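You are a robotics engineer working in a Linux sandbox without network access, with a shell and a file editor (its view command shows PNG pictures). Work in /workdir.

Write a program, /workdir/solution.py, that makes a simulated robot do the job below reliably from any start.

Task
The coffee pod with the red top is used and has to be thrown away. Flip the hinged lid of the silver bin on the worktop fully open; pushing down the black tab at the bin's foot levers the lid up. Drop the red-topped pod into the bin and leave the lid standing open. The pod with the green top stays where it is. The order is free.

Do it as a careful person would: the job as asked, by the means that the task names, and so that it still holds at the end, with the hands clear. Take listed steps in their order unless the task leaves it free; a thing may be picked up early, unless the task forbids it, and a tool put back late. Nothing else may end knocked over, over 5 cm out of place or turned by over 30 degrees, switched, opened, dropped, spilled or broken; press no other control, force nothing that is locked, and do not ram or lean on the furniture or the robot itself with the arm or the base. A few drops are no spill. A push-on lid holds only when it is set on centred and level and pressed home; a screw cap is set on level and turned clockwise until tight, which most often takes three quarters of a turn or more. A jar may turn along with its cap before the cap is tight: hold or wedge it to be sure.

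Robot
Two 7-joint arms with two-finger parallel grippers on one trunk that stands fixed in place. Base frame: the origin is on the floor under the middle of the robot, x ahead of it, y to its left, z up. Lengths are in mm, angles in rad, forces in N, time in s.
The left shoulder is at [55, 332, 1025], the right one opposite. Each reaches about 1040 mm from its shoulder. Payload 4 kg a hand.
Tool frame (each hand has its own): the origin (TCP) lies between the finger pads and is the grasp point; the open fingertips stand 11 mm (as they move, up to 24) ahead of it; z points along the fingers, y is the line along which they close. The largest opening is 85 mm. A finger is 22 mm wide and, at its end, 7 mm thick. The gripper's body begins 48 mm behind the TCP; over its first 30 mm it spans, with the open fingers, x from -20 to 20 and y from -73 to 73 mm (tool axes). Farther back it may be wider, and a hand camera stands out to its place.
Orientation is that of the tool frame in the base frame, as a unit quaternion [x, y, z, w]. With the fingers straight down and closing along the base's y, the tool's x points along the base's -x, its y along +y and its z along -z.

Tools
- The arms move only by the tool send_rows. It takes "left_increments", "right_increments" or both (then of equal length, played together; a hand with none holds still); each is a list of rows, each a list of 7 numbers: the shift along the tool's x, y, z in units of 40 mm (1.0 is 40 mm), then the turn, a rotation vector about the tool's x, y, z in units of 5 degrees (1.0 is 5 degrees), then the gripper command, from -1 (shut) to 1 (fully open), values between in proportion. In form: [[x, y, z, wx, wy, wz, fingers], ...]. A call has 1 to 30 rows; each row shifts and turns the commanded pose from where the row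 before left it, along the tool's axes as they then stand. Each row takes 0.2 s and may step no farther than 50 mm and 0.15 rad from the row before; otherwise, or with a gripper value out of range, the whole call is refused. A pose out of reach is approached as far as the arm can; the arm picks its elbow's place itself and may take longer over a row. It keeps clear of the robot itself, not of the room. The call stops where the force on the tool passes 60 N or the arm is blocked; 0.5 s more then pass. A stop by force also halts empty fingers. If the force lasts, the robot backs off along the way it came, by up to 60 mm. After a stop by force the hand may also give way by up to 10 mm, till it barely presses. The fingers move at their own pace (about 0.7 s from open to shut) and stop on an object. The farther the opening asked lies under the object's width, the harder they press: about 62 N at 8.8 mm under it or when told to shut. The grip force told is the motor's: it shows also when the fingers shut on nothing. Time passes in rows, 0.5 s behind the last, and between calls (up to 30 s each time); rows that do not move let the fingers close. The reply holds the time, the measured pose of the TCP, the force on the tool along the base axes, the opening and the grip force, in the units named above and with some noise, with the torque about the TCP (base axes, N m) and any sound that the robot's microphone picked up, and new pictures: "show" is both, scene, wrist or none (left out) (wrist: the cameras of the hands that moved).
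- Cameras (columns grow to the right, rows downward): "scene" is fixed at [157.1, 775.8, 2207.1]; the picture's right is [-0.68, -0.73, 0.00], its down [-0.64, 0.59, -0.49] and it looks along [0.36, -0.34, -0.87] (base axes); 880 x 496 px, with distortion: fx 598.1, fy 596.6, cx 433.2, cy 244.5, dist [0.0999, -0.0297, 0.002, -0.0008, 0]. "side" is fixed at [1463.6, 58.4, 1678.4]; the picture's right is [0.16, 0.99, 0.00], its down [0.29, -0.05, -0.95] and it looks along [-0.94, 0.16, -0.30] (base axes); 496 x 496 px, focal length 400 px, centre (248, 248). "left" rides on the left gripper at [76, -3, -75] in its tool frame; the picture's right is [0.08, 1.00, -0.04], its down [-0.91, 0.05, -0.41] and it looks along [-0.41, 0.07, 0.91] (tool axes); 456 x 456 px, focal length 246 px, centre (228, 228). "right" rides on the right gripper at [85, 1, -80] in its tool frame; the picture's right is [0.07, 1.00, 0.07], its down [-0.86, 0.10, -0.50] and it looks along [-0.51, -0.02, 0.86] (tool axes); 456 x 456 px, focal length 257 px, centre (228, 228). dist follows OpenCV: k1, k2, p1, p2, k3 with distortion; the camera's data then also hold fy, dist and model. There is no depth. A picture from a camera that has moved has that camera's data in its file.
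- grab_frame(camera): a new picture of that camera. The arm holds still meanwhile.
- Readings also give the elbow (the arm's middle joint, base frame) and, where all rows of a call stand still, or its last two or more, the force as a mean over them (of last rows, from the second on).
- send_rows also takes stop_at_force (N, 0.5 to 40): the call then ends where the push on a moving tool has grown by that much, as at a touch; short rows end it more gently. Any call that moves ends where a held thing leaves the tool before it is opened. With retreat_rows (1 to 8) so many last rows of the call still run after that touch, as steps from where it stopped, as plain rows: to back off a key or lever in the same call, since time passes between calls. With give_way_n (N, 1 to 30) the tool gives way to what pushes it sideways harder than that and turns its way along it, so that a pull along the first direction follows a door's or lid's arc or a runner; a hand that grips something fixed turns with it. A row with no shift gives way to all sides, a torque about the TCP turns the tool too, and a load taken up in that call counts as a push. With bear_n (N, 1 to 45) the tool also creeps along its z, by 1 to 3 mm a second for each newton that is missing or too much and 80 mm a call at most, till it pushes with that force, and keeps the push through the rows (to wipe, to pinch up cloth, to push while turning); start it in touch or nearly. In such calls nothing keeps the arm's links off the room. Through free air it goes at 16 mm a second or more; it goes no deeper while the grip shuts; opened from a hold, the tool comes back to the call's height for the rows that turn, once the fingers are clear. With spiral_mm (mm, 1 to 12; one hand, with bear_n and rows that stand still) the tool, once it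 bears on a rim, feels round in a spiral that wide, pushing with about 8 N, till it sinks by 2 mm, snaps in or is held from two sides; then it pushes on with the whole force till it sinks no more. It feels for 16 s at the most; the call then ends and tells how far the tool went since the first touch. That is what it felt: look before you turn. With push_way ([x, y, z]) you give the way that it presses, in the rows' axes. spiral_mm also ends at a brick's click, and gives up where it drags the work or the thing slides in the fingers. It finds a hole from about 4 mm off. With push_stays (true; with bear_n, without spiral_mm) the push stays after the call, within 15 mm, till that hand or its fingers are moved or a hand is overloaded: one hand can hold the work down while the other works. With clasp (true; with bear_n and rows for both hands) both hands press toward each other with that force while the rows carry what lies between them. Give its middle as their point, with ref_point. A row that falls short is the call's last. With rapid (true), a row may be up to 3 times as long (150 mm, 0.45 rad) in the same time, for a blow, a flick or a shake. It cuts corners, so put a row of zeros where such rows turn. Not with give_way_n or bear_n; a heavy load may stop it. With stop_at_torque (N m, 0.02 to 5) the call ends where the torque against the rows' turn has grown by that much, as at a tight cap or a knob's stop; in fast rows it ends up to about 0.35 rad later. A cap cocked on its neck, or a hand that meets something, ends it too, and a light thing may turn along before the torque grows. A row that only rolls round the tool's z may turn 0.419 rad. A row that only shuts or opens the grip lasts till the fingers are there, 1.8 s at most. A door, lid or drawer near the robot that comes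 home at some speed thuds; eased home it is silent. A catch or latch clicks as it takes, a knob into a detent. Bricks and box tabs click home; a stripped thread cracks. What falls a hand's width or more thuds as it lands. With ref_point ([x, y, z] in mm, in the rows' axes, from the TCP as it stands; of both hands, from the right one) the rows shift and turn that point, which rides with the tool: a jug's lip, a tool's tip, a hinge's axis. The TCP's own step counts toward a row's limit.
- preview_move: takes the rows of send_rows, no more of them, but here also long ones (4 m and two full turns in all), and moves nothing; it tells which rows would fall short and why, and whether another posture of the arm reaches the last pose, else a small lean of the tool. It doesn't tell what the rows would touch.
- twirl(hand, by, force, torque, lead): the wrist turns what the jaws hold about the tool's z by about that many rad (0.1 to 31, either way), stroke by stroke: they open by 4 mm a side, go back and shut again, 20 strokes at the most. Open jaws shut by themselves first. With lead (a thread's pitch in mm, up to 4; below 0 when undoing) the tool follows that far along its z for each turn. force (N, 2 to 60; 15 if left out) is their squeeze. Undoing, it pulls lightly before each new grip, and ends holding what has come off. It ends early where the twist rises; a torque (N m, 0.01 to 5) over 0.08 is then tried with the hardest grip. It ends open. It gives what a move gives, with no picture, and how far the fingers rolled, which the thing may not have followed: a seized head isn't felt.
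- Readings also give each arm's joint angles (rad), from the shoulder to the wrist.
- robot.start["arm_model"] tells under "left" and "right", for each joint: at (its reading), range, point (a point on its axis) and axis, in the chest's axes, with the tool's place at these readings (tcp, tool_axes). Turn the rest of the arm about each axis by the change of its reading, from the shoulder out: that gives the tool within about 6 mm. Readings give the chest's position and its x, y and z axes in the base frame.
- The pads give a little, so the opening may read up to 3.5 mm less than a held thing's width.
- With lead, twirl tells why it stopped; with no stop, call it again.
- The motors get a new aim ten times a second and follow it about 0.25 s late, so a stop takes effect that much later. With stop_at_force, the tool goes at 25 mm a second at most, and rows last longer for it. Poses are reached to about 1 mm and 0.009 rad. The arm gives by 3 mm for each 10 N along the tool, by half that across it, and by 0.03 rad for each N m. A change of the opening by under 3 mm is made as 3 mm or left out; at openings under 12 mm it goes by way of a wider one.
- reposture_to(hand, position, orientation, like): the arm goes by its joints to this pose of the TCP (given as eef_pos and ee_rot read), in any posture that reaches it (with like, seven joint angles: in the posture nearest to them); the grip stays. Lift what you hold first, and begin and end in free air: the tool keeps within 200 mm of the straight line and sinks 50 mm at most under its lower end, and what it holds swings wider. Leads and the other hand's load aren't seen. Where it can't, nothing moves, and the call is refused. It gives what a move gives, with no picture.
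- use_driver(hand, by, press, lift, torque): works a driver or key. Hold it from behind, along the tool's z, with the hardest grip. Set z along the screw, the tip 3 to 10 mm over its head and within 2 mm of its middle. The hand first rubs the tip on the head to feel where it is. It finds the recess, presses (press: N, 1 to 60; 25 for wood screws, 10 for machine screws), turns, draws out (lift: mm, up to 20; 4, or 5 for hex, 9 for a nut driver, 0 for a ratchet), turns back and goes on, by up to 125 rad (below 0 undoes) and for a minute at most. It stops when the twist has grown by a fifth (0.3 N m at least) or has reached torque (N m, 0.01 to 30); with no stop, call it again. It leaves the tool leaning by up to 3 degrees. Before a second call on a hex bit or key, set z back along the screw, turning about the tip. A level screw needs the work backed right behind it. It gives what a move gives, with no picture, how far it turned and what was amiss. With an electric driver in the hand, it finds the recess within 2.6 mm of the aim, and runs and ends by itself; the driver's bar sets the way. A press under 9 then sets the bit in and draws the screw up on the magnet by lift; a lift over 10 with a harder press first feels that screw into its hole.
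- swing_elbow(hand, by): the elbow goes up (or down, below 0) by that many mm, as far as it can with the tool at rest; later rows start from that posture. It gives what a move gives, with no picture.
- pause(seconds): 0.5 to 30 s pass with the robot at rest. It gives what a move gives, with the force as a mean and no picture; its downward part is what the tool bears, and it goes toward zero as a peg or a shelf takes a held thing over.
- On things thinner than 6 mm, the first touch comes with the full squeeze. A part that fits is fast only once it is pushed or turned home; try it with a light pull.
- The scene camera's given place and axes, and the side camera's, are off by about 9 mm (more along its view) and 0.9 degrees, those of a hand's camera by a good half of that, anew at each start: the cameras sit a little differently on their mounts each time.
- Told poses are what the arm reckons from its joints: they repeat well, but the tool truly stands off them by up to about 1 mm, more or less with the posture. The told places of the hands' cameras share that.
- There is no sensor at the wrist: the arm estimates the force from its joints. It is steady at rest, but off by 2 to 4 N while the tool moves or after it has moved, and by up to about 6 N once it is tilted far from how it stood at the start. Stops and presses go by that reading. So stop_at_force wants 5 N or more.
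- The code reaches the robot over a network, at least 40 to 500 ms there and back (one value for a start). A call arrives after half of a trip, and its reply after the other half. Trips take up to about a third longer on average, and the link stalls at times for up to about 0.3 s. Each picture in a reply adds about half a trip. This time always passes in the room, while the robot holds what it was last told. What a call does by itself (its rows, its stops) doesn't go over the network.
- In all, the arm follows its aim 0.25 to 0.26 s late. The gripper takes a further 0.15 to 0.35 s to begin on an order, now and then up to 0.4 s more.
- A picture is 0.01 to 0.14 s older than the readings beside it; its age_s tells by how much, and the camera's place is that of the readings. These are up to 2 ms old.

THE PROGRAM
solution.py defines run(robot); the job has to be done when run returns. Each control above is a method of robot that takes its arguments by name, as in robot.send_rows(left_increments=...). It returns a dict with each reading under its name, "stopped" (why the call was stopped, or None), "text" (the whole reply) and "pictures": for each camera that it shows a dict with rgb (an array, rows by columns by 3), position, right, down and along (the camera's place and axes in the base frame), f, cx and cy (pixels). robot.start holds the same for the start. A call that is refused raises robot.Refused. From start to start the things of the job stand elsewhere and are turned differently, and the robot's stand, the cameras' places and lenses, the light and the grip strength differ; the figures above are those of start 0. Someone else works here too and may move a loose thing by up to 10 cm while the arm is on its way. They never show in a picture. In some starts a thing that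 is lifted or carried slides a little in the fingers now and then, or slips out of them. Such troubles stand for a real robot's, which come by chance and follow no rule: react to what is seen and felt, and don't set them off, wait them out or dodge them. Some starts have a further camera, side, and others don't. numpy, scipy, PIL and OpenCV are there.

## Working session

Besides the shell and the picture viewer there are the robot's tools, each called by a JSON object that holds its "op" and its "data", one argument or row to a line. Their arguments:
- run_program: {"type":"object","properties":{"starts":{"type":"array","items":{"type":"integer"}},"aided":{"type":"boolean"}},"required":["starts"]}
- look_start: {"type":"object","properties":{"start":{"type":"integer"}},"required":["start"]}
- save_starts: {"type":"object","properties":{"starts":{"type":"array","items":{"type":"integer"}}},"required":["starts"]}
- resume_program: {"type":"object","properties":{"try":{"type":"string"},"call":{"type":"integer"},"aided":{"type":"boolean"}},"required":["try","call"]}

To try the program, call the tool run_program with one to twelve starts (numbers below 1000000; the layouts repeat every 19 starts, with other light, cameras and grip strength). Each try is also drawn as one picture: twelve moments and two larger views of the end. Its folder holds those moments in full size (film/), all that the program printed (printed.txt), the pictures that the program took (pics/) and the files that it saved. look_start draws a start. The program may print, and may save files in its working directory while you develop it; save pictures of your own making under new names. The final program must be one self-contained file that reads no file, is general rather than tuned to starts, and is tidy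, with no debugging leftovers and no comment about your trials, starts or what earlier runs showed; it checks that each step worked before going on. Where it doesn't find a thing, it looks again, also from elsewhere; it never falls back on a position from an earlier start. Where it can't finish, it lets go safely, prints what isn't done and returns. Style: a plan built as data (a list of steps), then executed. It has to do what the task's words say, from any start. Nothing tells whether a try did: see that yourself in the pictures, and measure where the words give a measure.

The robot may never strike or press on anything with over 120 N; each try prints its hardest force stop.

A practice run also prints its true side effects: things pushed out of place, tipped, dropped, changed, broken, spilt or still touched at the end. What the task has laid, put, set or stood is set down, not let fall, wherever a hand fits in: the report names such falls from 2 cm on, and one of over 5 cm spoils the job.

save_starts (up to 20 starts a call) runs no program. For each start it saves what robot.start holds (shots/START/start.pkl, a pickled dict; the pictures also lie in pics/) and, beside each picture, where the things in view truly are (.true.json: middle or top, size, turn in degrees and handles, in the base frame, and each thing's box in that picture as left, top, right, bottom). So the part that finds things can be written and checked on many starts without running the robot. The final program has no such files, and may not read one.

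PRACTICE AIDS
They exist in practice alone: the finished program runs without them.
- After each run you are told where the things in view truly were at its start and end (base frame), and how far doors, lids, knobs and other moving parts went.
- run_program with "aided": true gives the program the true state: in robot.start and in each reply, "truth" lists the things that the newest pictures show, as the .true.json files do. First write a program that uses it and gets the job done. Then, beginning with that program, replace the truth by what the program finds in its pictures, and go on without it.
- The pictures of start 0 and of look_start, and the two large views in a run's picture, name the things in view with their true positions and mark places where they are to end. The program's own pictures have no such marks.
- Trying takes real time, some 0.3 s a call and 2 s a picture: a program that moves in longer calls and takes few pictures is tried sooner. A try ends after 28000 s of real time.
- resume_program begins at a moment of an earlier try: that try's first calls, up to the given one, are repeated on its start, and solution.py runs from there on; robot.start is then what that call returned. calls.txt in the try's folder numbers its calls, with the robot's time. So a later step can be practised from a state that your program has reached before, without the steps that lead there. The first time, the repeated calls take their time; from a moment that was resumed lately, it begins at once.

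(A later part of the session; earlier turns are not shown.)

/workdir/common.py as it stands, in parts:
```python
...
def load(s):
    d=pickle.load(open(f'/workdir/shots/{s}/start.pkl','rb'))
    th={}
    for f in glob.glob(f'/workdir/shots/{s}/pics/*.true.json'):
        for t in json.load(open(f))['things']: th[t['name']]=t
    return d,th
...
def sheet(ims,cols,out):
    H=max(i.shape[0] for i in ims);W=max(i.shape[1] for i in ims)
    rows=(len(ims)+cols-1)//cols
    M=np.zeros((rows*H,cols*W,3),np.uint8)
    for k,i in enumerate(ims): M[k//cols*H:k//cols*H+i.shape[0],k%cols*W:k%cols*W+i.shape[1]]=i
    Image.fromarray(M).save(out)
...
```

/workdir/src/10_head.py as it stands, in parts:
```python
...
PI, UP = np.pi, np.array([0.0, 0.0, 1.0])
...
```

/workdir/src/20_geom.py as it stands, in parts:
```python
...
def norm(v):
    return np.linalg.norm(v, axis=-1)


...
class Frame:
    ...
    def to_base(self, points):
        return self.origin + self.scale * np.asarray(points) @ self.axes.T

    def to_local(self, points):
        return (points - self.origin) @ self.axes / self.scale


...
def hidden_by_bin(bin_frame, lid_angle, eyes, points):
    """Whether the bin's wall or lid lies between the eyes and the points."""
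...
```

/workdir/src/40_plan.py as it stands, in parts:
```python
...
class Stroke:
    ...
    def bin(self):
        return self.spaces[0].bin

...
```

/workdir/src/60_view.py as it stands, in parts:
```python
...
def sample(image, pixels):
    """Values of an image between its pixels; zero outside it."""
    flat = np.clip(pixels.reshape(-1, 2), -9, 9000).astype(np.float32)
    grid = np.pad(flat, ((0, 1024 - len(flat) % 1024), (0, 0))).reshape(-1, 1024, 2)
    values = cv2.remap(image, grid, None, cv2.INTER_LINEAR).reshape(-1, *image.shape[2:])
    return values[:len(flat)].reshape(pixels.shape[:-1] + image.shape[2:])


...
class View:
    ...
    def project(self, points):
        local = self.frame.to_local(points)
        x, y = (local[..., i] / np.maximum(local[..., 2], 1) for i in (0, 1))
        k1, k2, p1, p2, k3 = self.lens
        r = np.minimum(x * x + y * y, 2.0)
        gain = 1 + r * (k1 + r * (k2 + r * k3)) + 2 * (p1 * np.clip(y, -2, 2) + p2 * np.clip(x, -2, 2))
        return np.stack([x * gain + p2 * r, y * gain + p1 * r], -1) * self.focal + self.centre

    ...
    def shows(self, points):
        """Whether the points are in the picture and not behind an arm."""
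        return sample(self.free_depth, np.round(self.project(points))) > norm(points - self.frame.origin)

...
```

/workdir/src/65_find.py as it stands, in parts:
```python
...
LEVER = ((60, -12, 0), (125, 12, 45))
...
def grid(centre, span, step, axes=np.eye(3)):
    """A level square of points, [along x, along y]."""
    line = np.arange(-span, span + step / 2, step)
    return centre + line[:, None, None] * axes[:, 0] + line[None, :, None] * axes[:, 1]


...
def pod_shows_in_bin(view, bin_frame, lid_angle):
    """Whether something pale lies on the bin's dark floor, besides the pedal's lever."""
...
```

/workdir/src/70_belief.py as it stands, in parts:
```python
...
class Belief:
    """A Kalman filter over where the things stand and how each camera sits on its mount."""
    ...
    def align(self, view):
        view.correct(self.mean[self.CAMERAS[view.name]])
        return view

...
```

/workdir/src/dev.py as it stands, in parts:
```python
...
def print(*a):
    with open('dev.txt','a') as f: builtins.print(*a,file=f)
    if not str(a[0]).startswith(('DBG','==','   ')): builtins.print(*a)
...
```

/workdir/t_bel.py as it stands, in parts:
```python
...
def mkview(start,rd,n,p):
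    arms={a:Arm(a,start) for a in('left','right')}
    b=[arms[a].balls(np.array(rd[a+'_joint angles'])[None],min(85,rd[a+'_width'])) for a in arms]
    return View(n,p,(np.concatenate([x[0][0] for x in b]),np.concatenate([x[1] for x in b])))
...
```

```bash
cd /workdir && cat src/90_run.py src/50_hand.py src/dev.py src/exp5.py; cat t_in.py t_in2.py; ls runs/017_start241 runs/017_start241/pics | head -150
```

```text
# ------------------------------------------------------------------------------------- the plan

@dataclass(frozen=True)
class Step:
    action: object
    again_from: object                  # the action to go back to when this one fails
    needed: object = lambda job: True
    tries: int = 4
    vital: bool = True                  # whether the plan ends when the tries are used up


def lid_is_down(job):
    return job.belief.lid < LID_STANDS


def pod_is_held(job):
    return any(hand.holds() for hand in job.hands)


def pod_is_due(job):
    return not job.pod_binned and not lid_is_down(job)


def pod_is_to_fetch(job):
    return pod_is_due(job) and not pod_is_held(job)


PLAN = [
    Step(Job.find_bin, Job.find_bin),
    Step(Job.inspect_bin, Job.inspect_bin, tries=3),
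    Step(Job.find_basket, Job.find_basket, lid_is_down, tries=1, vital=False),
    Step(Job.put_pod_back, Job.put_pod_back, lambda job: lid_is_down(job) and pod_is_held(job)),
    Step(Job.share_out_work, Job.inspect_bin, lid_is_down, tries=6),
    Step(Job.press_pedal, Job.inspect_bin, lid_is_down, tries=5),
    Step(Job.catch_lid, Job.inspect_bin, lambda job: lid_is_down(job) and not job.on_lid, tries=6),
    Step(Job.push_lid, Job.inspect_bin, lambda job: job.belief.lid < LID_AT_STOP and not job.lid_open),
    Step(Job.let_go, Job.let_go),
    Step(Job.check_lid, Job.share_out_work, lambda job: not job.lid_open, vital=False),
    Step(Job.find_pod, Job.find_pod, pod_is_to_fetch, tries=2),
    Step(Job.choose_grasp, Job.find_pod, pod_is_to_fetch),
    Step(Job.pick_up_pod, Job.find_pod, pod_is_to_fetch, tries=10),
    Step(Job.drop_pod, Job.put_pod_back, pod_is_due, tries=7),
    Step(Job.check_pod, Job.find_pod, pod_is_due),
    Step(Job.clear_hands, Job.clear_hands, vital=False),
    Step(Job.check_lid, Job.share_out_work, tries=2),
]
GIVING_UP = [
    Step(Job.put_pod_back, Job.put_pod_back, pod_is_held),
    Step(Job.clear_hands, Job.clear_hands, lambda job: job.belief.basket),
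]


def carry_out(plan, job):
    """Returns whether the plan was gone through to its end."""
    actions, failures, at = [step.action for step in plan], [0] * len(plan), 0
    while at < len(plan):
        step, following = plan[at], at + 1
        try:
            if step.needed(job):
                step.action(job)
        except (Trouble, job.robot.Refused) as trouble:
            print(f"{step.action.__name__}: {trouble}")
            job.let_go()
            failures[at] += 1
            if failures[at] < step.tries:
                following = actions.index(step.again_from)
            elif step.vital:
                return False
        at = following
    return True


def run(robot):
    job = Job(robot)
    if not carry_out(PLAN, job):
        carry_out(GIVING_UP, job)
    if not job.lid_open:
        print("Not done: the lid does not stand fully open.")
    if not job.pod_binned:
        print("Not done: the red pod is not in the bin.")
# ---------------------------------------------------------------------------- moving the hands

class Hand:
    """One hand of the robot: its latest readings and the calls that move it."""

    def __init__(self, name, robot, readings):
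        self.name, self.robot, self.readings = name, robot, readings
        self.arm = Arm(name, robot.start)
        self.opening = min(float(self.read("width")), OPEN)
        self.way_out = None

    def read(self, what):
        return np.array(self.readings[f"{self.name}_{what}"], float)

    @property
    def pos(self):
        return self.read("eef_pos")

    @property
    def rot(self):
        return Rotation.from_quat(self.read("ee_rot")).as_matrix()

    @property
    def posture(self):
        return self.read("joint angles")

    def send(self, rows, **options):
        """Play rows of shifts and turns in tool axes. Returns why they were stopped, or None."""
        for first in range(0, len(rows), 30):
            scaled = [[*map(float, row[:3] / 40), *map(float, np.degrees(row[3:]) / 5),
                       float(2 * self.opening / OPEN - 1)] for row in rows[first:first + 30]]
            self.readings.update(self.robot.send_rows(**{f"{self.name}_increments": scaled}, **options))
            if self.readings["stopped"]:
                break
        return self.readings["stopped"]

    def glide(self, positions, orientations=None, step=20.0, **options):
        """Go straight through the poses, by step mm a row. Returns why it was stopped, or None."""
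        pos, rot, rows = self.pos, self.rot, []
        for k, target in enumerate(positions):
            spin = np.zeros(3) if orientations is None else turn_between(rot, orientations[k])
            count = int(max(norm(target - pos) / step, norm(spin) / 0.1)) + 1
            for _ in range(count):
                rows.append(np.r_[(target - pos) @ rot, spin @ rot] / count)
                rot = turn(spin / count) @ rot
            pos = target
        return self.send(rows, **options)

    def grip(self, opening):
        if opening != self.opening:
            self.opening = opening
            self.send(np.zeros((2, 6)))

    def whip(self, positions, orientations):
        """Go through the poses as fast as the arm can, one row each."""
        pos, rot = np.r_[[self.pos], positions], np.r_[[self.rot], orientations]
        moves = np.stack([np.diff(pos, axis=0), turn_between(rot[:-1], rot[1:])], 1)
        return self.send((moves @ rot[:-1]).reshape(-1, 6), rapid=True)

    def swing(self, posture):
        """Go by the joints to a nearby posture. Returns why it was stopped, or None."""
        pos, rot = self.arm.pose(np.linspace(self.posture, posture, 6)[1:])
        try:
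            self.readings.update(self.robot.reposture_to(
                hand=self.name, position=pos[-1].tolist(),
                orientation=Rotation.from_matrix(rot[-1]).as_quat().tolist(), like=posture.tolist()))
        except self.robot.Refused as refusal:
            print("DBG refused", refusal, self.posture.round(2), posture.round(2))
            return self.glide(pos, rot, step=30)
        return self.readings["stopped"]

    def back_off(self):
        """Leave what the fingers are at by the way they came."""
        way, self.way_out = self.way_out, None
        if way:
            self.glide(*way, step=8)

    def holds(self):
        """Whether something the size of a pod is squeezed between the fingers."""
        return self.read("grasp_force") > 3 and self.read("width") > POD_RADIUS

    def hold_on(self):
        """Close the fingers a little at a time till they have the pod firmly, as it may have slid in them."""
        while self.read("grasp_force") < 25 and self.opening > 30:
            self.grip(min(self.opening - 5, 2 * POD_RADIUS - 8))
            print("DBG grip", self.opening, self.read("width"), self.read("grasp_force"))
        if not self.holds():
            raise Trouble("the pod is not in the fingers")




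# ---- development only
import pickle,time,functools
np.set_printoptions(suppress=True,linewidth=200,legacy='1.25')
LOG=[];MOVES=[]
import builtins
def print(*a):
    with open('dev.txt','a') as f: builtins.print(*a,file=f)
    if not str(a[0]).startswith(('DBG','==','   ')): builtins.print(*a)
_swing=Hand.swing
def _sw(h,q):
    q0=h.posture; r=_swing(h,q); MOVES.append((h.name,q0,q,h.posture,np.array(h.readings[('left' if h.name=='right' else 'right')+'_joint angles']))); return r
Hand.swing=_sw
def _wrap(cls,name,after):
    f=getattr(cls,name)
    @functools.wraps(f)
    def g(self,*a,**k):
        t0=time.process_time(); r='raised'
        try:
            r=f(self,*a,**k); return r
        finally: after(self,a,r,time.process_time()-t0)
    setattr(cls,name,g); return g
def _st(job,a,r,dt,n):
    b=job.belief
    print(f"== {n} t={job.readings['t']} cpu={dt:.1f} bin",b.bin.origin.round(1),np.degrees(b.mean[3]).round(1),b.mean[4].round(3),'sd',b.doubt([0,1,2]).round(1),'lid',np.degrees(b.lid).round(1),'red',b.mean[6:8].round(1),sorted(b.found),b.basket and np.r_[b.basket[0][:2],b.basket[1][:2]],[x and (x[0].name,round(x[1].score)) for x in(job.on_pedal,job.on_lid,job.on_pod)],r or '')
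_new={s.action:None for s in PLAN}
for _f in _new: _new[_f]=_wrap(Job,_f.__name__,functools.partial(_st,n=_f.__name__))
PLAN=[replace(s,action=_new[s.action],again_from=_new[s.again_from]) for s in PLAN]
_wrap(Belief,'see_lid',lambda b,a,r,dt:print('   lid',r,b.dbg))
_wrap(Belief,'guess_fallen_pod',lambda b,a,r,dt:print('   fallen',[v.name for v in a[0]],r))
_wrap(Job,'look_into_bin',lambda j,a,r,dt:print('DBG inbin',r,np.round(pod_shows_in_bin.dbg,2)))
_wrap(Job,'study',lambda j,a,r,dt:print('   study',[v.name for v in a[0]],r))
_wrap(Job,'travel',lambda j,a,r,dt:print('   travel',a[0].name,a[0].pos.round(),round(a[1].score),f"t={j.readings['t']} cpu={dt:.1f}",r or ''))
_wrap(Job,'look',lambda j,a,r,dt:LOG.append(dict(rd={k:v for k,v in j.readings.items() if k not in('pictures','text','arm_model')},mean=j.belief.mean.copy(),cov=j.belief.cov.copy(),lid=j.belief.lid,pics=[(v.name,v._pic) for v in r],worktop=j.belief.worktop and (j.belief.worktop.origin,j.belief.worktop.axes))))
_wrap(View,'__init__',lambda v,a,r,dt:setattr(v,'_pic',a[1]))
_run=run
def run(robot):
    try: _run(robot)
    finally: pickle.dump((robot.start,LOG),open('log.pkl','wb')); pickle.dump(MOVES,open('moves.pkl','wb'))

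# practice harness: imitates slips, a missing side camera and a moved pod; logs the truth
_run5=run
def run(robot):
    rng=np.random.default_rng(int(robot.start['pictures']['scene']['rgb'].sum()))
    left=[2]; TR={}
    noside=rng.random()<0.4; moved=rng.random()<0.5
    print('harness: noside',noside,'moved',moved)
    class R:
        start=dict(robot.start,pictures={k:v for k,v in robot.start['pictures'].items() if k!='side' or not noside})
        def __getattr__(s,k): return getattr(robot,k)
        def grab_frame(s,camera):
            r=robot.grab_frame(camera=camera); t=r.get('truth') or []; t=t.get('things',t) if isinstance(t,dict) else t
            for x in t:
                if x['name']=='dark roast pod' and norm(np.array(x['centre'])-TR.get('p',0))>3: TR['p']=np.array(x['centre']); print('TRUE pod',x['centre'])
            return r
    sd=Hand.send
    def send(h,rows,**o):
        if h.holds() and left[0] and len(rows)>12:
            left[0]-=1; k=int(len(rows)*rng.uniform(0,.6)); sd(h,rows[:k]); o=h.opening; h.grip(60.); h.grip(o); print("harness: let fall from",h.pos.round()); return "left the tool"
        return sd(h,rows,**o)
    Hand.send=send
    sw=Hand.swing
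    def swing(h,q):
        if h.holds() and left[0] and rng.random()<0.6:
            left[0]-=1; sw(h,h.posture+(q-h.posture)*rng.uniform(.1,.8)); o=h.opening; h.grip(60.); h.grip(o); print('harness: let fall from',h.pos.round())
        return sw(h,q)
    Hand.swing=swing
    global PLAN
    pk=[s.action for s in PLAN if s.action.__name__=='pick_up_pod'][0]; once=[moved]
    def pick_up_pod(job):
        if once[0]:
            once[0]=False; b=job.belief
            for _ in range(50):
                d=direction(rng.uniform(-PI,PI),0.)*rng.uniform(30,100)
                if norm(b.pod('red').origin+d-b.bin.origin)>220 and norm((b.pod('red').origin+d)[:2])<900: b.mean[6:8]+=d[:2]; print('harness: belief shifted',d.round()); break
        pk(job)
    PLAN=[replace(s,action=pick_up_pod) if s.action is pk else s for s in PLAN]
    _run5(R())
from t_bel import *
for d in sys.argv[1:]:
    st,L=pickle.load(open(d+'/log.pkl','rb')); e=L[-2]; b=Belief(); b.mean=L[-1]['mean'].copy()
    n,p=e['pics'][-1]; v=b.align(mkview(st,e['rd'],n,p)); pod_shows_in_bin.dbg=None; print(d[-3:],n,pod_shows_in_bin(v,b.bin,LID_OPEN),pod_shows_in_bin.dbg)
from t_fall import *
def rect(v,b):
    im=sample(v.rgb,v.project(b.bin.to_base(grid(30*UP,130,1.)))); im=(np.sqrt(im)*255).astype(np.uint8).copy()
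    im[~v.shows(b.bin.to_base(grid(30*UP,130,1.))),2]=200
    cv2.rectangle(im,(130+LEVER[0][1],130+LEVER[0][0]),(130+LEVER[1][1],130+LEVER[1][0]),(255,0,0)); cv2.circle(im,(130,130),116,(0,255,0)); return im
ims=[rect(V[-1],b) for s,kind,t,b,V in cases() if kind=='empty']
for d in sorted(glob.glob('runs/01[23]*')):
    st,L=pickle.load(open(d+'/log.pkl','rb')); e=L[-2]; b=Belief(); b.mean=L[-1]['mean'].copy()
    n,p=e['pics'][-1]
    if d[-3:] not in('194','195'): ims.append(rect(b.align(mkview(st,e['rd'],n,p)),b))
sheet(ims,6,'v/a.png')
runs/017_start241:
calls.txt
dev.txt
film
film.png
log.pkl
moves.pkl
pics
printed.txt
solution.py

runs/017_start241/pics:
000_left.json
000_left.png
000_right.json
000_right.png
000_scene.json
000_scene.png
000_side.json
000_side.png
001_scene.json
001_scene.png
002_side.json
002_side.png
003_left.json
003_left.png
004_right.json
004_right.png
007_scene.json
007_scene.png
008_side.json
008_side.png
009_left.json
009_left.png
021_scene.json
021_scene.png
022_side.json
022_side.png
023_right.json
023_right.png
033_scene.json
033_scene.png
034_side.json
034_side.png
043_scene.json
043_scene.png
044_side.json
044_side.png
050_scene.json
050_scene.png
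051_side.json
051_side.png
052_left.json
052_left.png
053_right.json
053_right.png
054_scene.json
054_scene.png
055_side.json
055_side.png
068_scene.json
068_scene.png
069_side.json
069_side.png
070_left.json
070_left.png
071_scene.json
071_scene.png
072_side.json
072_side.png
073_left.json
073_left.png
076_scene.json
076_scene.png
077_side.json
077_side.png
078_left.json
078_left.png
089_scene.json
089_scene.png
090_side.json
090_side.png
091_left.json
091_left.png
093_scene.json
093_scene.png
094_side.json
094_side.png
095_left.json
095_left.png
100_scene.json
100_scene.png
101_side.json
101_side.png
102_left.json
102_left.png
112_scene.json
112_scene.png
113_side.json
113_side.png
114_left.json
114_left.png
116_scene.json
116_scene.png
117_side.json
117_side.png
118_left.json
118_left.png
121_scene.json
121_scene.png
122_side.json
122_side.png
123_left.json
123_left.png
125_scene.json
125_scene.png
126_side.json
126_side.png
127_left.json
127_left.png
128_right.json
128_right.png
```

```bash
cd /workdir && cat t_bel.py t_fall.py common.py | head -90; grep -n "inbin\|TRUE\|harness" runs/017_start241/dev.txt runs/017_start243/dev.txt runs/017_start231/dev.txt; cat src/70_belief.py
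```

```text
import sys,time
from common import *
exec(''.join(open(f).read() for f in sorted(glob.glob('src/[1-7]*.py'))))
np.set_printoptions(suppress=True,linewidth=200,legacy='1.25')
def mkview(start,rd,n,p):
    arms={a:Arm(a,start) for a in('left','right')}
    b=[arms[a].balls(np.array(rd[a+'_joint angles'])[None],min(85,rd[a+'_width'])) for a in arms]
    return View(n,p,(np.concatenate([x[0][0] for x in b]),np.concatenate([x[1] for x in b])))
def err(b,t): return 'bin',(b.bin.origin-np.r_[t['c'],t['z']]).round(1),round((np.degrees(b.mean[3]-t['yaw'])+180)%360-180,1),b.mean[4].round(3),'sd',b.doubt([1,2]).round(1),b.doubt([0]).round(1),np.degrees(b.doubt([3])).round(1),'red',(b.mean[6:8]-t['red']).round(1)
if __name__=='__main__':
  cams=sys.argv[1].split(',')
  for s in map(int,sys.argv[2:]):
    d,th=load(s); t=truth(th); b=Belief(); t0=time.time(); o=[]
    for n in cams:
        v=mkview(d,d,n,d['pictures'][n]); b.see_bin(v); o+=[n,b.dbg]
        if b.worktop is None: b.worktop=search_worktop(v,b.bin)
        o.append(''.join(c[0] if b.see_pod(v,c) else '-' for c in('red','green')))
    print(s,*err(b,t),round(time.time()-t0),'s',round(np.degrees(t['yaw'])%360),*o,flush=True)
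from t_bel import *
def cases():
    for d in sorted(glob.glob('runs/014*')):
        st,L=pickle.load(open(d+'/log.pkl','rb'))
        for kind,i,t,mean in pickle.load(open(d+'/rec.pkl','rb')):
            e=L[i]; b=Belief(); b.mean=mean.copy(); b.cov=e['cov'].copy(); b.lid=LID_OPEN; b.worktop=Frame(*e['worktop']); b.found={'bin','heading','red','green'}
            yield d[-3:],kind,t,b,[b.align(mkview(st,e['rd'],n,p)) for n,p in e['pics']]
if __name__=='__main__':
    ims=[];E=[]
    for s,kind,t,b,V in cases():
        if kind=='empty': E.append((V[-1].rgb*255).astype(np.uint8)); continue
        if not t: continue
        for v in (V[:2] if kind=='far' else V[2:]):
            c=np.array(t['centre'])
            if not v.shows(c[None])[0]: continue
            u=v.project(c); k=130/(110*v.pixels_per_mm(c))
            im=cv2.warpAffine((v.rgb*255).astype(np.uint8),np.array([[k,0,65-k*u[0]],[0,k,65-k*u[1]]]),(130,130))
            cv2.putText(im,s+v.name[:2]+str(t['tilt']),(0,10),0,.4,(0,0,255)); ims.append(im)
    sheet(ims,12,'v/a.png'); sheet(E,3,'v/b.png')
import pickle,json,glob,numpy as np
def load(s):
    d=pickle.load(open(f'/workdir/shots/{s}/start.pkl','rb'))
    th={}
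    for f in glob.glob(f'/workdir/shots/{s}/pics/*.true.json'):
        for t in json.load(open(f))['things']: th[t['name']]=t
    return d,th
def truth(th):
    l=th['trash can lid']; h=np.array(l['handles'][0]); p=np.array(l['pivot'])
    u=(h-p)[:2]; u/=np.linalg.norm(u)
    c=np.array(l['centre'][:2])-0.7*u
    z=th['dark roast pod']['foot_top_z'][0]
    return dict(c=c,yaw=np.arctan2(u[1],u[0]),z=z,red=np.array(th['dark roast pod']['centre'][:2]),green=np.array(th['house blend pod']['centre'][:2]) if 'house blend pod' in th else None)
import cv2
from PIL import Image
def proj(p,X):
    X=np.asarray(X,float)-p['position']
    z=X@p['along']; x=X@p['right']/z; y=X@p['down']/z
    if p.get('dist') is not None:
        k1,k2,p1,p2,k3=p['dist']; r=np.minimum(x*x+y*y,2.2)
        g=1+k1*r+k2*r*r+k3*r**3
        x,y=x*g+2*p1*x*y+p2*(r+2*x*x),y*g+p1*(r+2*y*y)+2*p2*x*y
    uv=np.stack([p['cx']+p['f']*x,p['cy']+p.get('fy',p['f'])*y],-1)
    uv[z<=0]=-1e4
    return uv
def ortho(p,O,ex,ey,nx,ny,res):
    i,j=np.meshgrid(np.arange(nx),np.arange(ny))
    X=np.asarray(O,float)+i[...,None]*res*np.asarray(ex,float)+j[...,None]*res*np.asarray(ey,float)
    uv=proj(p,X).astype(np.float32)
    return cv2.remap(p['rgb'],uv[...,0],uv[...,1],cv2.INTER_LINEAR)
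def sheet(ims,cols,out):
    H=max(i.shape[0] for i in ims);W=max(i.shape[1] for i in ims)
    rows=(len(ims)+cols-1)//cols
    M=np.zeros((rows*H,cols*W,3),np.uint8)
    for k,i in enumerate(ims): M[k//cols*H:k//cols*H+i.shape[0],k%cols*W:k%cols*W+i.shape[1]]=i
    Image.fromarray(M).save(out)
def loadpic(path):
    p={k:(np.array(v) if isinstance(v,list) else v) for k,v in json.load(open(path[:-4]+'.json')).items()}
    p['rgb']=np.array(Image.open(path).convert('RGB')); return p
def room(s):
    d,th=load(s%19); t=truth(th)
    if s%19==9: g=np.array([445.,-240.]); a=np.radians(-4.)
    else: g=t['green']; a=np.radians(th['house blend pod']['yaw']+90)
    A=np.array([[np.cos(a),-np.sin(a),0],[np.sin(a),np.cos(a),0],[0,0,1]])
    return np.r_[g,t['z']]-A@np.array([136,-156,0]),A
def line(im,p,P,col,sc=1):
    P=np.asarray(P,float); Q=np.concatenate([np.linspace(a,b,8) for a,b in zip(P[:-1],P[1:])])
    uv=proj(p,Q)*sc
    for a,b in zip(uv[:-1],uv[1:]):
        if np.abs([a,b]).max()<5000: cv2.line(im,tuple(np.int32(a*8)),tuple(np.int32(b*8)),col,1,cv2.LINE_AA,3)
def boxlines(lo,hi):
    c=lambda z:[[lo[0],lo[1],z],[hi[0],lo[1],z],[hi[0],hi[1],z],[lo[0],hi[1],z],[lo[0],lo[1],z]]
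    return [c(lo[2]),c(hi[2])]+[[a,b] for a,b in zip(c(lo[2]),c(hi[2]))]
runs/017_start241/dev.txt:1:harness: noside False moved True
runs/017_start241/dev.txt:2:TRUE pod [717.0, 103.0, 929.0]
runs/017_start241/dev.txt:28:harness: belief shifted [ 22. -26.   0.]
runs/017_start241/dev.txt:42:harness: let fall from [ 674.  103. 1192.]
runs/017_start241/dev.txt:50:TRUE pod [644.0, 215.0, 927.0]
runs/017_start241/dev.txt:65:harness: let fall from [ 546.  220. 1252.]
runs/017_start241/dev.txt:73:TRUE pod [106.0, 162.0, 19.0]
runs/017_start241/dev.txt:83:DBG inbin True [0.43 0.68]
runs/017_start243/dev.txt:1:harness: noside True moved False
runs/017_start243/dev.txt:2:TRUE pod [905.0, -167.0, 927.0]
runs/017_start243/dev.txt:35:harness: let fall from [ 799. -157. 1196.]
runs/017_start243/dev.txt:42:TRUE pod [930.0, -256.0, 927.0]
runs/017_start243/dev.txt:53:harness: let fall from [ 929. -259.  996.]
runs/017_start243/dev.txt:60:TRUE pod [1026.0, -192.0, 722.0]
runs/017_start243/dev.txt:70:DBG inbin False [0.12 0.61]
runs/017_start243/dev.txt:118:DBG inbin False [0.13 0.38]
runs/017_start243/dev.txt:131:DBG inbin False [0.12 0.55]
runs/017_start243/dev.txt:178:DBG inbin True [0.73 0.65]
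runs/017_start231/dev.txt:1:harness: noside False moved False
runs/017_start231/dev.txt:2:TRUE pod [846.0, -138.0, 942.0]
runs/017_start231/dev.txt:36:harness: let fall from [ 906. -161. 1456.]
runs/017_start231/dev.txt:43:TRUE pod [934.0, 125.0, 942.0]
runs/017_start231/dev.txt:59:harness: let fall from [ 924.  196. 1253.]
runs/017_start231/dev.txt:66:TRUE pod [938.0, 10.0, 942.0]
runs/017_start231/dev.txt:83:TRUE pod [693.0, 79.0, 1315.0]
runs/017_start231/dev.txt:90:TRUE pod [724.0, 31.0, 966.0]
runs/017_start231/dev.txt:92:DBG inbin False [0.19 0.25]
runs/017_start231/dev.txt:95:DBG inbin False [0.19 0.2 ]
# -------------------------------------------------------------------- what is known of the scene

@dataclass
class Model:
    """How a thing shows in a picture."""
    image: np.ndarray
    indices: list       # the quantities that its place depends on
    frame_at: object    # state -> its frame
    parts: tuple        # convex solids, each with the sign of its contrast
    usable: object      # state, solid, points on its outline -> which of them can be seen


@dataclass
class Match:
    """A model fitted to a picture."""
    mean: np.ndarray
    cov: np.ndarray
    share: float = 0.0      # of the outline in view, what lies on an edge
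    count: int = 0          # how many points of it do
    surprise: float = 0.0   # squared distance from the belief, in standard deviations


class Belief:
    """A Kalman filter over where the things stand and how each camera sits on its mount."""
    LEVEL, BIN, HEADING, SCALE, POD_SCALE = [0], [1, 2], [3], [4], [5]
    PODS = {"red": [6, 7], "green": [8, 9]}
    CAMERAS = {name: list(range(10 + 6 * k, 16 + 6 * k)) for k, name in enumerate(("scene", "side", "left", "right"))}
    HEADINGS = np.radians(np.arange(0, 360, 2.5))

    def __init__(self):
        fixed, hand = [8, 8, 18, 0.013, 0.013, 0.013], [4, 4, 9, 0.008, 0.008, 0.008]
        self.mean = np.r_[WORKTOP_HEIGHT, 700, 0, 0, 1, 1, np.zeros(28)]
        self.cov = np.diag(np.r_[9, 1e3, 1e3, 3, 0.025, 0.025, [1e3] * 4, fixed, fixed, hand, hand] ** 2)
        self.heading_votes = np.zeros(len(self.HEADINGS))
        self.found = set()
        self.lid = 0.0
        self.worktop = self.basket = None

    def bin_at(self, state):
        x, y, heading, scale = state[self.BIN + self.HEADING + self.SCALE]
        return Frame(np.array([x, y, state[0]]), turn(heading * UP), scale)

    def pod_at(self, state, colour):
        return Frame(state[self.PODS[colour] + self.LEVEL], np.eye(3), state[self.POD_SCALE[0]])

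    @property
    def bin(self):
        return self.bin_at(self.mean)

    def pod(self, colour):
        return self.pod_at(self.mean, colour)

    def doubt(self, indices):
        return np.sqrt(self.cov[indices, indices].sum())

    def assume(self, indices, values, spreads):
        """Forget what was known of these quantities."""
        self.mean[indices] = values
        self.cov[indices] = self.cov[:, indices] = 0
        self.cov[indices, indices] = np.square(spreads)

    def align(self, view):
        view.correct(self.mean[self.CAMERAS[view.name]])
        return view

    def admit(self, view):
        """Take up a new picture: no camera's told place is quite as steady as its mount."""
        camera = self.CAMERAS[view.name]
        self.cov[camera, camera] += np.square([0.6, 0.6, 0.6, 0.001, 0.001, 0.001])
        return self.align(view)

    def feel_level(self, offset):
        """Take into account that a touch found the worktop so much higher than it was believed to be."""
        level = self.LEVEL[0]
        gain = self.cov[:, level] / (self.cov[level, level] + 1.5 ** 2)
        self.mean, self.cov = self.mean + gain * offset, self.cov - np.outer(gain, self.cov[level])

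    def fit(self, view, model, guess, reaches=(6, 4, 2.5, 2)):
        """Match a thing's outlines to the edges in a picture, beginning at a guess of the state."""
        camera = self.CAMERAS[view.name]
        indices, state = model.indices + camera, guess.copy()
        prior, spread = self.cov[np.ix_(indices, indices)], self.cov[:, indices]

        def pixels_at(trial, points):
            view.correct(trial[camera])
            return view.project(model.frame_at(trial).to_base(points))

        for reach in reaches:
            view.correct(state[camera])
            outlines = [view.outline(model.frame_at(state), solid, 3.0) for solid, _ in model.parts]
            keep = [model.usable(state, solid, points) for (solid, _), (points, _) in zip(model.parts, outlines)]
            points, normals = (np.concatenate([o[i][k] for o, k in zip(outlines, keep)]) for i in (0, 1))
            signs = np.repeat([sign for _, sign in model.parts], [k.sum() for k in keep])
            if len(points) < 8:
                self.align(view)
                return Match(guess, self.cov)
            pixels = pixels_at(state, points)
            offsets, contrast = edge_offsets(model.image, pixels, normals, signs, reach)
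            jac = np.stack([((pixels_at(state + 1e-4 * np.eye(len(state))[i], points) - pixels) * normals).sum(1)
                            for i in indices], 1) / 1e-4
            wanted = offsets + jac @ (state - self.mean)[indices]
            trust = np.clip(contrast / 0.1 - 0.2, 0, 1) / (0.25 * (1 + len(points) / 25))
            residual = offsets / reach
            for _ in range(4):
                weighted = jac.T * (trust / (1 + (residual / 0.8) ** 2))
                gain = np.linalg.solve(np.eye(len(indices)) + weighted @ jac @ prior, weighted)
                residual = wanted - jac @ prior @ gain @ wanted
            state = self.mean + spread @ gain @ wanted
        self.align(view)
        cov = self.cov - spread @ gain @ jac @ spread.T
        hits = (np.abs(residual) < 1.2) & (contrast > 0.035)
        self.dbgpts = pixels, hits, offsets, normals, contrast
        return Match(state, (cov + cov.T) / 2, hits.mean(), hits.sum(), (gain @ wanted) @ prior @ (gain @ wanted))

    def accept(self, view, match):
        self.mean, self.cov = match.mean, match.cov
        self.align(view)

    def locate(self, view, model, guess, place, least):
        """Fit a thing where it is believed to be, else at the guess. Returns the match, or None."""
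        def good(match):
            return match.share > 0.55 and match.count >= least and match.surprise < 35

        stayed = max((self.fit(view, model, start) for start in (self.mean, guess)), key=lambda m: good(m) * m.share)
        if good(stayed):
            return stayed
        before = Match(self.mean.copy(), self.cov.copy())
        self.assume(place, guess[place], [60, 60])
        moved = self.fit(view, model, guess)
        if good(moved) and moved.share > 0.7:
            return moved
        self.accept(view, before)
        return None

    def see_bin(self, view):
        """Take the bin in a picture into account. Returns whether it was seen."""
        def usable(state, solid, points):
            frame = self.bin_at(state)
            spots, eye = frame.to_base(points * [1.015, 1.015, 1]), frame.to_local(view.frame.origin)
            keep = view.shows(spots) & ~hidden_by_bin(frame, self.lid, view.frame.origin, spots)
            keep &= sample(brightest, view.project(spots)) > 0.45
            if solid is PEDAL or solid is LIP:
                return keep & (norm(points[:, :2]) > 132)
            if solid is KNUCKLE:
                return keep & (np.abs(points[:, 1]) > 33)
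            facing = (unit(eye - points)[:, :2] * unit(points[:, :2])).sum(1)
            return keep & (facing > 0.12) & (eye[2] > solid[0, 2] + 30)

        self.align(view)
        known, guess, before = "bin" in self.found, self.mean.copy(), self.bin
        brightest = cv2.dilate(view.grey, np.ones((9, 9))) / ground_colour(view, before.origin).mean()
        foot, scale = search_bin(view, before.origin, 140 if known else 1000, [before.scale] if known else [0.96, 1, 1.04])
        guess[self.BIN + self.SCALE] = foot[0], foot[1], scale
        model = Model(blur(np.sqrt(view.grey), 0.7), self.LEVEL + self.BIN + self.SCALE, self.bin_at, BANDS, usable)
        match = self.locate(view, model, guess, self.BIN, 40)
        self.dbg = [match and (round(match.share, 2), match.count, round(match.surprise))]
        if not match:
            return False
        if self.doubt(self.BIN) > 50:
            self.heading_votes[:] = 0
            self.found.discard("heading")
        view.correct(match.mean[self.CAMERAS[view.name]])
        evidence = heading_evidence(view, self.bin_at(match.mean), self.lid, self.HEADINGS)
        self.heading_votes += evidence
        best = self.heading_votes.argmax()
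        rival = self.heading_votes[np.cos(self.HEADINGS - self.HEADINGS[best]) < 0.9].max()
        self.dbg.append((np.degrees(self.HEADINGS[evidence.argmax()]), evidence.max().round(), evidence[best].round(), self.heading_votes[best].round(), rival.round()))
        if self.heading_votes[best] > max(rival, 0) + 6:
            if "heading" not in self.found or np.cos(self.HEADINGS[best] - guess[self.HEADING]) < 0.98:
                self.assume(self.HEADING, self.HEADINGS[best], 0.08)
                self.found.add("heading")
                match.mean[self.HEADING] = self.HEADINGS[best]
            tabs = ((PEDAL, 1), (LIP, 1), (KNUCKLE, 1)) if self.lid == 0 else ((PEDAL, 1),)
            model = replace(model, indices=model.indices + self.HEADING, parts=BANDS + tabs)
            match = self.fit(view, model, match.mean, (4, 3, 2))
        self.accept(view, match)
        self.found.add("bin")
        return True

    def see_lid(self, views):
        """Measure the lid's angle. Returns whether the pictures showed it."""
        angles = np.radians(np.arange(0, 99, 0.5))
        evidence = sum(lid_evidence(self.align(view), self.bin, angles) for view in views)
        best = ndimage.gaussian_filter1d(evidence, 1).argmax()
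        rival = evidence[np.abs(angles - angles[best]) > 0.12].max()
        self.dbg = [np.degrees(angles[best]), evidence[best].round(), rival.round()]
        if evidence[best] < max(rival, 0) + 5:
            return False
        self.lid = angles[best] if angles[best] > 0.06 else 0.0
        return True

    def see_pod(self, view, colour):
        """Take the pod with that colour on top into account. Returns whether it was seen."""
        def usable(state, _, points):
            spots = self.pod_at(state, colour).to_base(points)
            return view.shows(spots) & ~hidden_by_bin(self.bin, self.lid, view.frame.origin, spots)

        foot = search_pod(self.align(view), colour, self.worktop, self.bin, self.lid)
        if foot is None:
            return False
        guess, place = self.mean.copy(), self.PODS[colour]
        guess[place] = foot[:2]
        red, green, blue = np.moveaxis(blur(view.rgb, 0.7) / ground_colour(view, foot), 2, 0)
        image = (green + blue) / 2 - red if colour == "red" else 2 * (red + blue) - 4 * green
        model = Model(image, self.LEVEL + self.POD_SCALE + place, lambda state: self.pod_at(state, colour),
                      ((POD_TOP, 1),), usable)
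        match = self.locate(view, model, guess, place, 6)
        self.dbg = [match and (round(match.share, 2), match.count, round(match.surprise))]
        if match:
            self.accept(view, match)
            self.found.add(colour)
        return bool(match)

    def resting_places(self, step):
        return resting_places(self.worktop, self.bin, self.pod("green").origin, step)

    def guess_fallen_pod(self, views, earlier=()):
        """The likeliest foot of the fallen pod, and how much better it fits than anything would by chance."""
        foot, score = search_fallen_pod([*map(self.align, views)], self.resting_places(5), self.bin, self.lid, earlier)
        return foot, score - (0.2 if earlier else norm(foot - views[0].frame.origin) / 1000)

    def see_fallen_pod(self, view):
        """Take the red pod into account, whichever way it lies. Returns whether it was seen."""
        foot, margin = self.guess_fallen_pod([view])
        if margin < 0.05 or "green" not in self.found:
            return False
        self.assume(self.PODS["red"], foot[:2], [3, 3])
        self.found.add("red")
        return True
```

```bash
cd /workdir && cat > mkin.py <<'E'
from t_bel import *
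import re,os
S=[]
for d in sorted(glob.glob('runs/01[0-9]*')+glob.glob('runs/02[0-9]*')):
    if not os.path.exists(d+'/log.pkl'): continue
    try: st,L=pickle.load(open(d+'/log.pkl','rb'))
    except Exception as e: print(d,e); continue
    for i,e in enumerate(L):
        if e['lid']<1.3: continue
        b=Belief(); b.mean=L[min(i+1,len(L)-1)]['mean'].copy()
        if len(b.mean)!=34: continue
        for n,p in e['pics']:
            if n in('scene','side'): continue
            eye=b.bin.to_local(np.array(p['position']))
            if norm(eye[:2])<170 and p['along'][2]<-0.6:
                S.append(dict(d=d,i=i,n=n,p=p,rd=e['rd'],mean=b.mean,lid=e['lid'],st={k:(v if k!='pictures' else {a:{x:y for x,y in q.items() if x!='rgb'} for a,q in v.items()}) for k,v in st.items()}))
                print(len(S)-1,d,i,n,eye.round(),e['rd']['t'])
pickle.dump(S,open('inset.pkl','wb'))
E
OMP_NUM_THREADS=1 python mkin.py
cat > t_in3.py <<'E'
from t_bel import *
S=pickle.load(open('inset.pkl','rb'))
def get(s):
    b=Belief(); b.mean=s['mean']; return b,b.align(mkview(s['st'],s['rd'],s['n'],s['p']))
def rect(v,b,lid):
    P=b.bin.to_base(grid(30*UP,130,1.3))
    im=sample(v.rgb,v.project(P)); im=(np.sqrt(im)*255).astype(np.uint8).copy()
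    im[~v.shows(P),2]=200
    h=hidden_by_bin(b.bin,lid,v.frame.origin,P); im[h&~ndimage.binary_erosion(h)]=(255,255,0)
    cv2.rectangle(im,(100+int(LEVER[0][1]/1.3),100+int(LEVER[0][0]/1.3)),(100+int(LEVER[1][1]/1.3),100+int(LEVER[1][0]/1.3)),(255,0,0)); cv2.circle(im,(100,100),89,(0,255,0)); return im
if __name__=='__main__':
    ims=[]
    for k,s in enumerate(S):
        b,v=get(s); pod_shows_in_bin(v,b.bin,s['lid']); im=rect(v,b,s['lid'])
        cv2.putText(im,f"{k} {s['d'][-3:]} {pod_shows_in_bin.dbg[0]:.2f}",(0,12),0,.45,(255,0,255)); ims.append(im)
    sheet(ims,8,'v/a.png')
E
OMP_NUM_THREADS=1 python t_in3.py
```

```text
0 runs/012_start11 9 right [ -7. 103. 529.] 125.4
1 runs/012_start17 16 left [ 11.  13. 485.] 245.1
2 runs/013_start190 12 left [-10.  15. 479.] 145.2
3 runs/013_start191 10 left [ 39. -10. 511.] 151.1
4 runs/013_start192 9 left [  6. -15. 489.] 155.0
5 runs/013_start193 9 right [-31.  77. 478.] 174.6
6 runs/013_start196 10 right [108.   0. 520.] 128.8
7 runs/013_start198 9 left [ 40.  -9. 510.] 130.1
8 runs/013_start199 9 right [ 16.  -7. 485.] 147.5
9 runs/013_start200 9 right [  6. -60. 488.] 151.4
10 runs/013_start207 10 left [ 27.   5. 481.] 138.6
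11 runs/014_start202 8 left [ 46.  45. 488.] 103.1
12 runs/014_start203 7 left [ 14.   3. 481.] 99.6
13 runs/014_start204 7 right [ -2.  63. 494.] 75.8
14 runs/014_start206 7 left [ 56.  -9. 470.] 98.9
15 runs/014_start208 8 left [ 18. -34. 492.] 105.7
16 runs/014_start217 7 left [ 33.  14. 482.] 90.1
17 runs/015_start17 9 left [ 13.   5. 492.] 147.1
18 runs/015_start195 9 right [-27. 139. 504.] 150.1
19 runs/015_start209 11 left [-22. 116. 517.] 114.1
20 runs/015_start209 18 left [ 31. 135. 503.] 171.6
21 runs/015_start209 20 left [ 31. 135. 503.] 171.6
22 runs/015_start209 22 left [  5. 138. 505.] 186.2
23 runs/015_start209 28 left [ 37. 138. 488.] 224.1
24 runs/015_start209 35 left [  9.  -9. 518.] 307.5
25 runs/015_start209 40 left [-39. 150. 483.] 339.1
26 runs/015_start220 9 right [  6. 148. 514.] 109.6
27 runs/015_start228 9 left [  2.  29. 500.] 114.8
28 runs/015_start239 9 right [ 26. 168. 461.] 112.4
29 runs/015_start239 10 right [  3. 169. 468.] 115.9
30 runs/015_start239 11 right [  3. 169. 468.] 115.9
31 runs/016_start229 15 left [ 96. -68. 523.] 163.2
32 runs/016_start229 26 left [117. -96. 511.] 231.4
33 runs/016_start229 30 left [126.   6. 518.] 248.5
34 runs/016_start230 13 left [ -3.  -4. 474.] 145.2
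35 runs/016_start230 24 left [  4. -12. 491.] 229.1
36 runs/016_start230 25 left [  4. -11. 491.] 229.1
37 runs/016_start230 28 left [-12. -10. 491.] 253.1
38 runs/016_start230 39 left [ -1.  -8. 486.] 354.2
39 runs/016_start240 11 left [151.  38. 515.] 145.6
40 runs/016_start240 22 left [130. -15. 522.] 229.4
41 runs/016_start240 26 left [103.  40. 525.] 254.1
42 runs/016_start240 37 left [121. -35. 522.] 341.8
43 runs/016_start241 13 left [118.  -8. 518.] 170.1
44 runs/016_start242 22 right [ -7. 156. 513.] 172.3
45 runs/016_start242 23 right [ -6. 156. 512.] 172.3
46 runs/016_start244 13 left [ 24.  -5. 484.] 147.6
47 runs/016_start244 24 left [  1. -21. 488.] 240.7
48 runs/016_start244 25 left [  0. -20. 488.] 240.7
49 runs/016_start244 28 left [ 22.  -7. 490.] 261.1
50 runs/016_start244 39 left [  4. -24. 494.] 370.9
51 runs/016_start246 6 right [169.  -4. 204.] 72.5
52 runs/016_start246 17 right [ 14.  12. 518.] 214.7
53 runs/016_start246 19 right [ 85.  74. 515.] 226.9
54 runs/016_start246 22 right [144.  21. 510.] 246.7
55 runs/016_start246 33 left [  55. -132.  519.] 323.3
56 runs/017_start229 13 right [ 32.  49. 516.] 192.5
57 runs/017_start229 27 left [112. -47. 521.] 302.6
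58 runs/017_start230 14 left [  4. -38. 508.] 225.2
59 runs/017_start232 15 right [-18. 164. 505.] 202.0
60 runs/017_start232 19 right [-38. 164. 479.] 275.8
61 runs/017_start240 22 left [106.  45. 524.] 350.8
62 runs/017_start240 28 left [110.   2. 520.] 436.2
63 runs/017_start241 15 left [125.  -8. 526.] 224.6
64 runs/017_start242 25 right [ 21. 155. 514.] 256.4
65 runs/017_start242 26 right [ 21. 155. 514.] 256.4
66 runs/017_start243 13 right [146.  -7. 519.] 172.7
67 runs/017_start243 28 left [  11. -153.  504.] 301.8
68 runs/017_start243 40 left [  85. -110.  511.] 391.7
69 runs/017_start244 22 left [ 19. -15. 493.] 389.8
70 runs/017_start246 15 right [144.  13. 502.] 231.2
```

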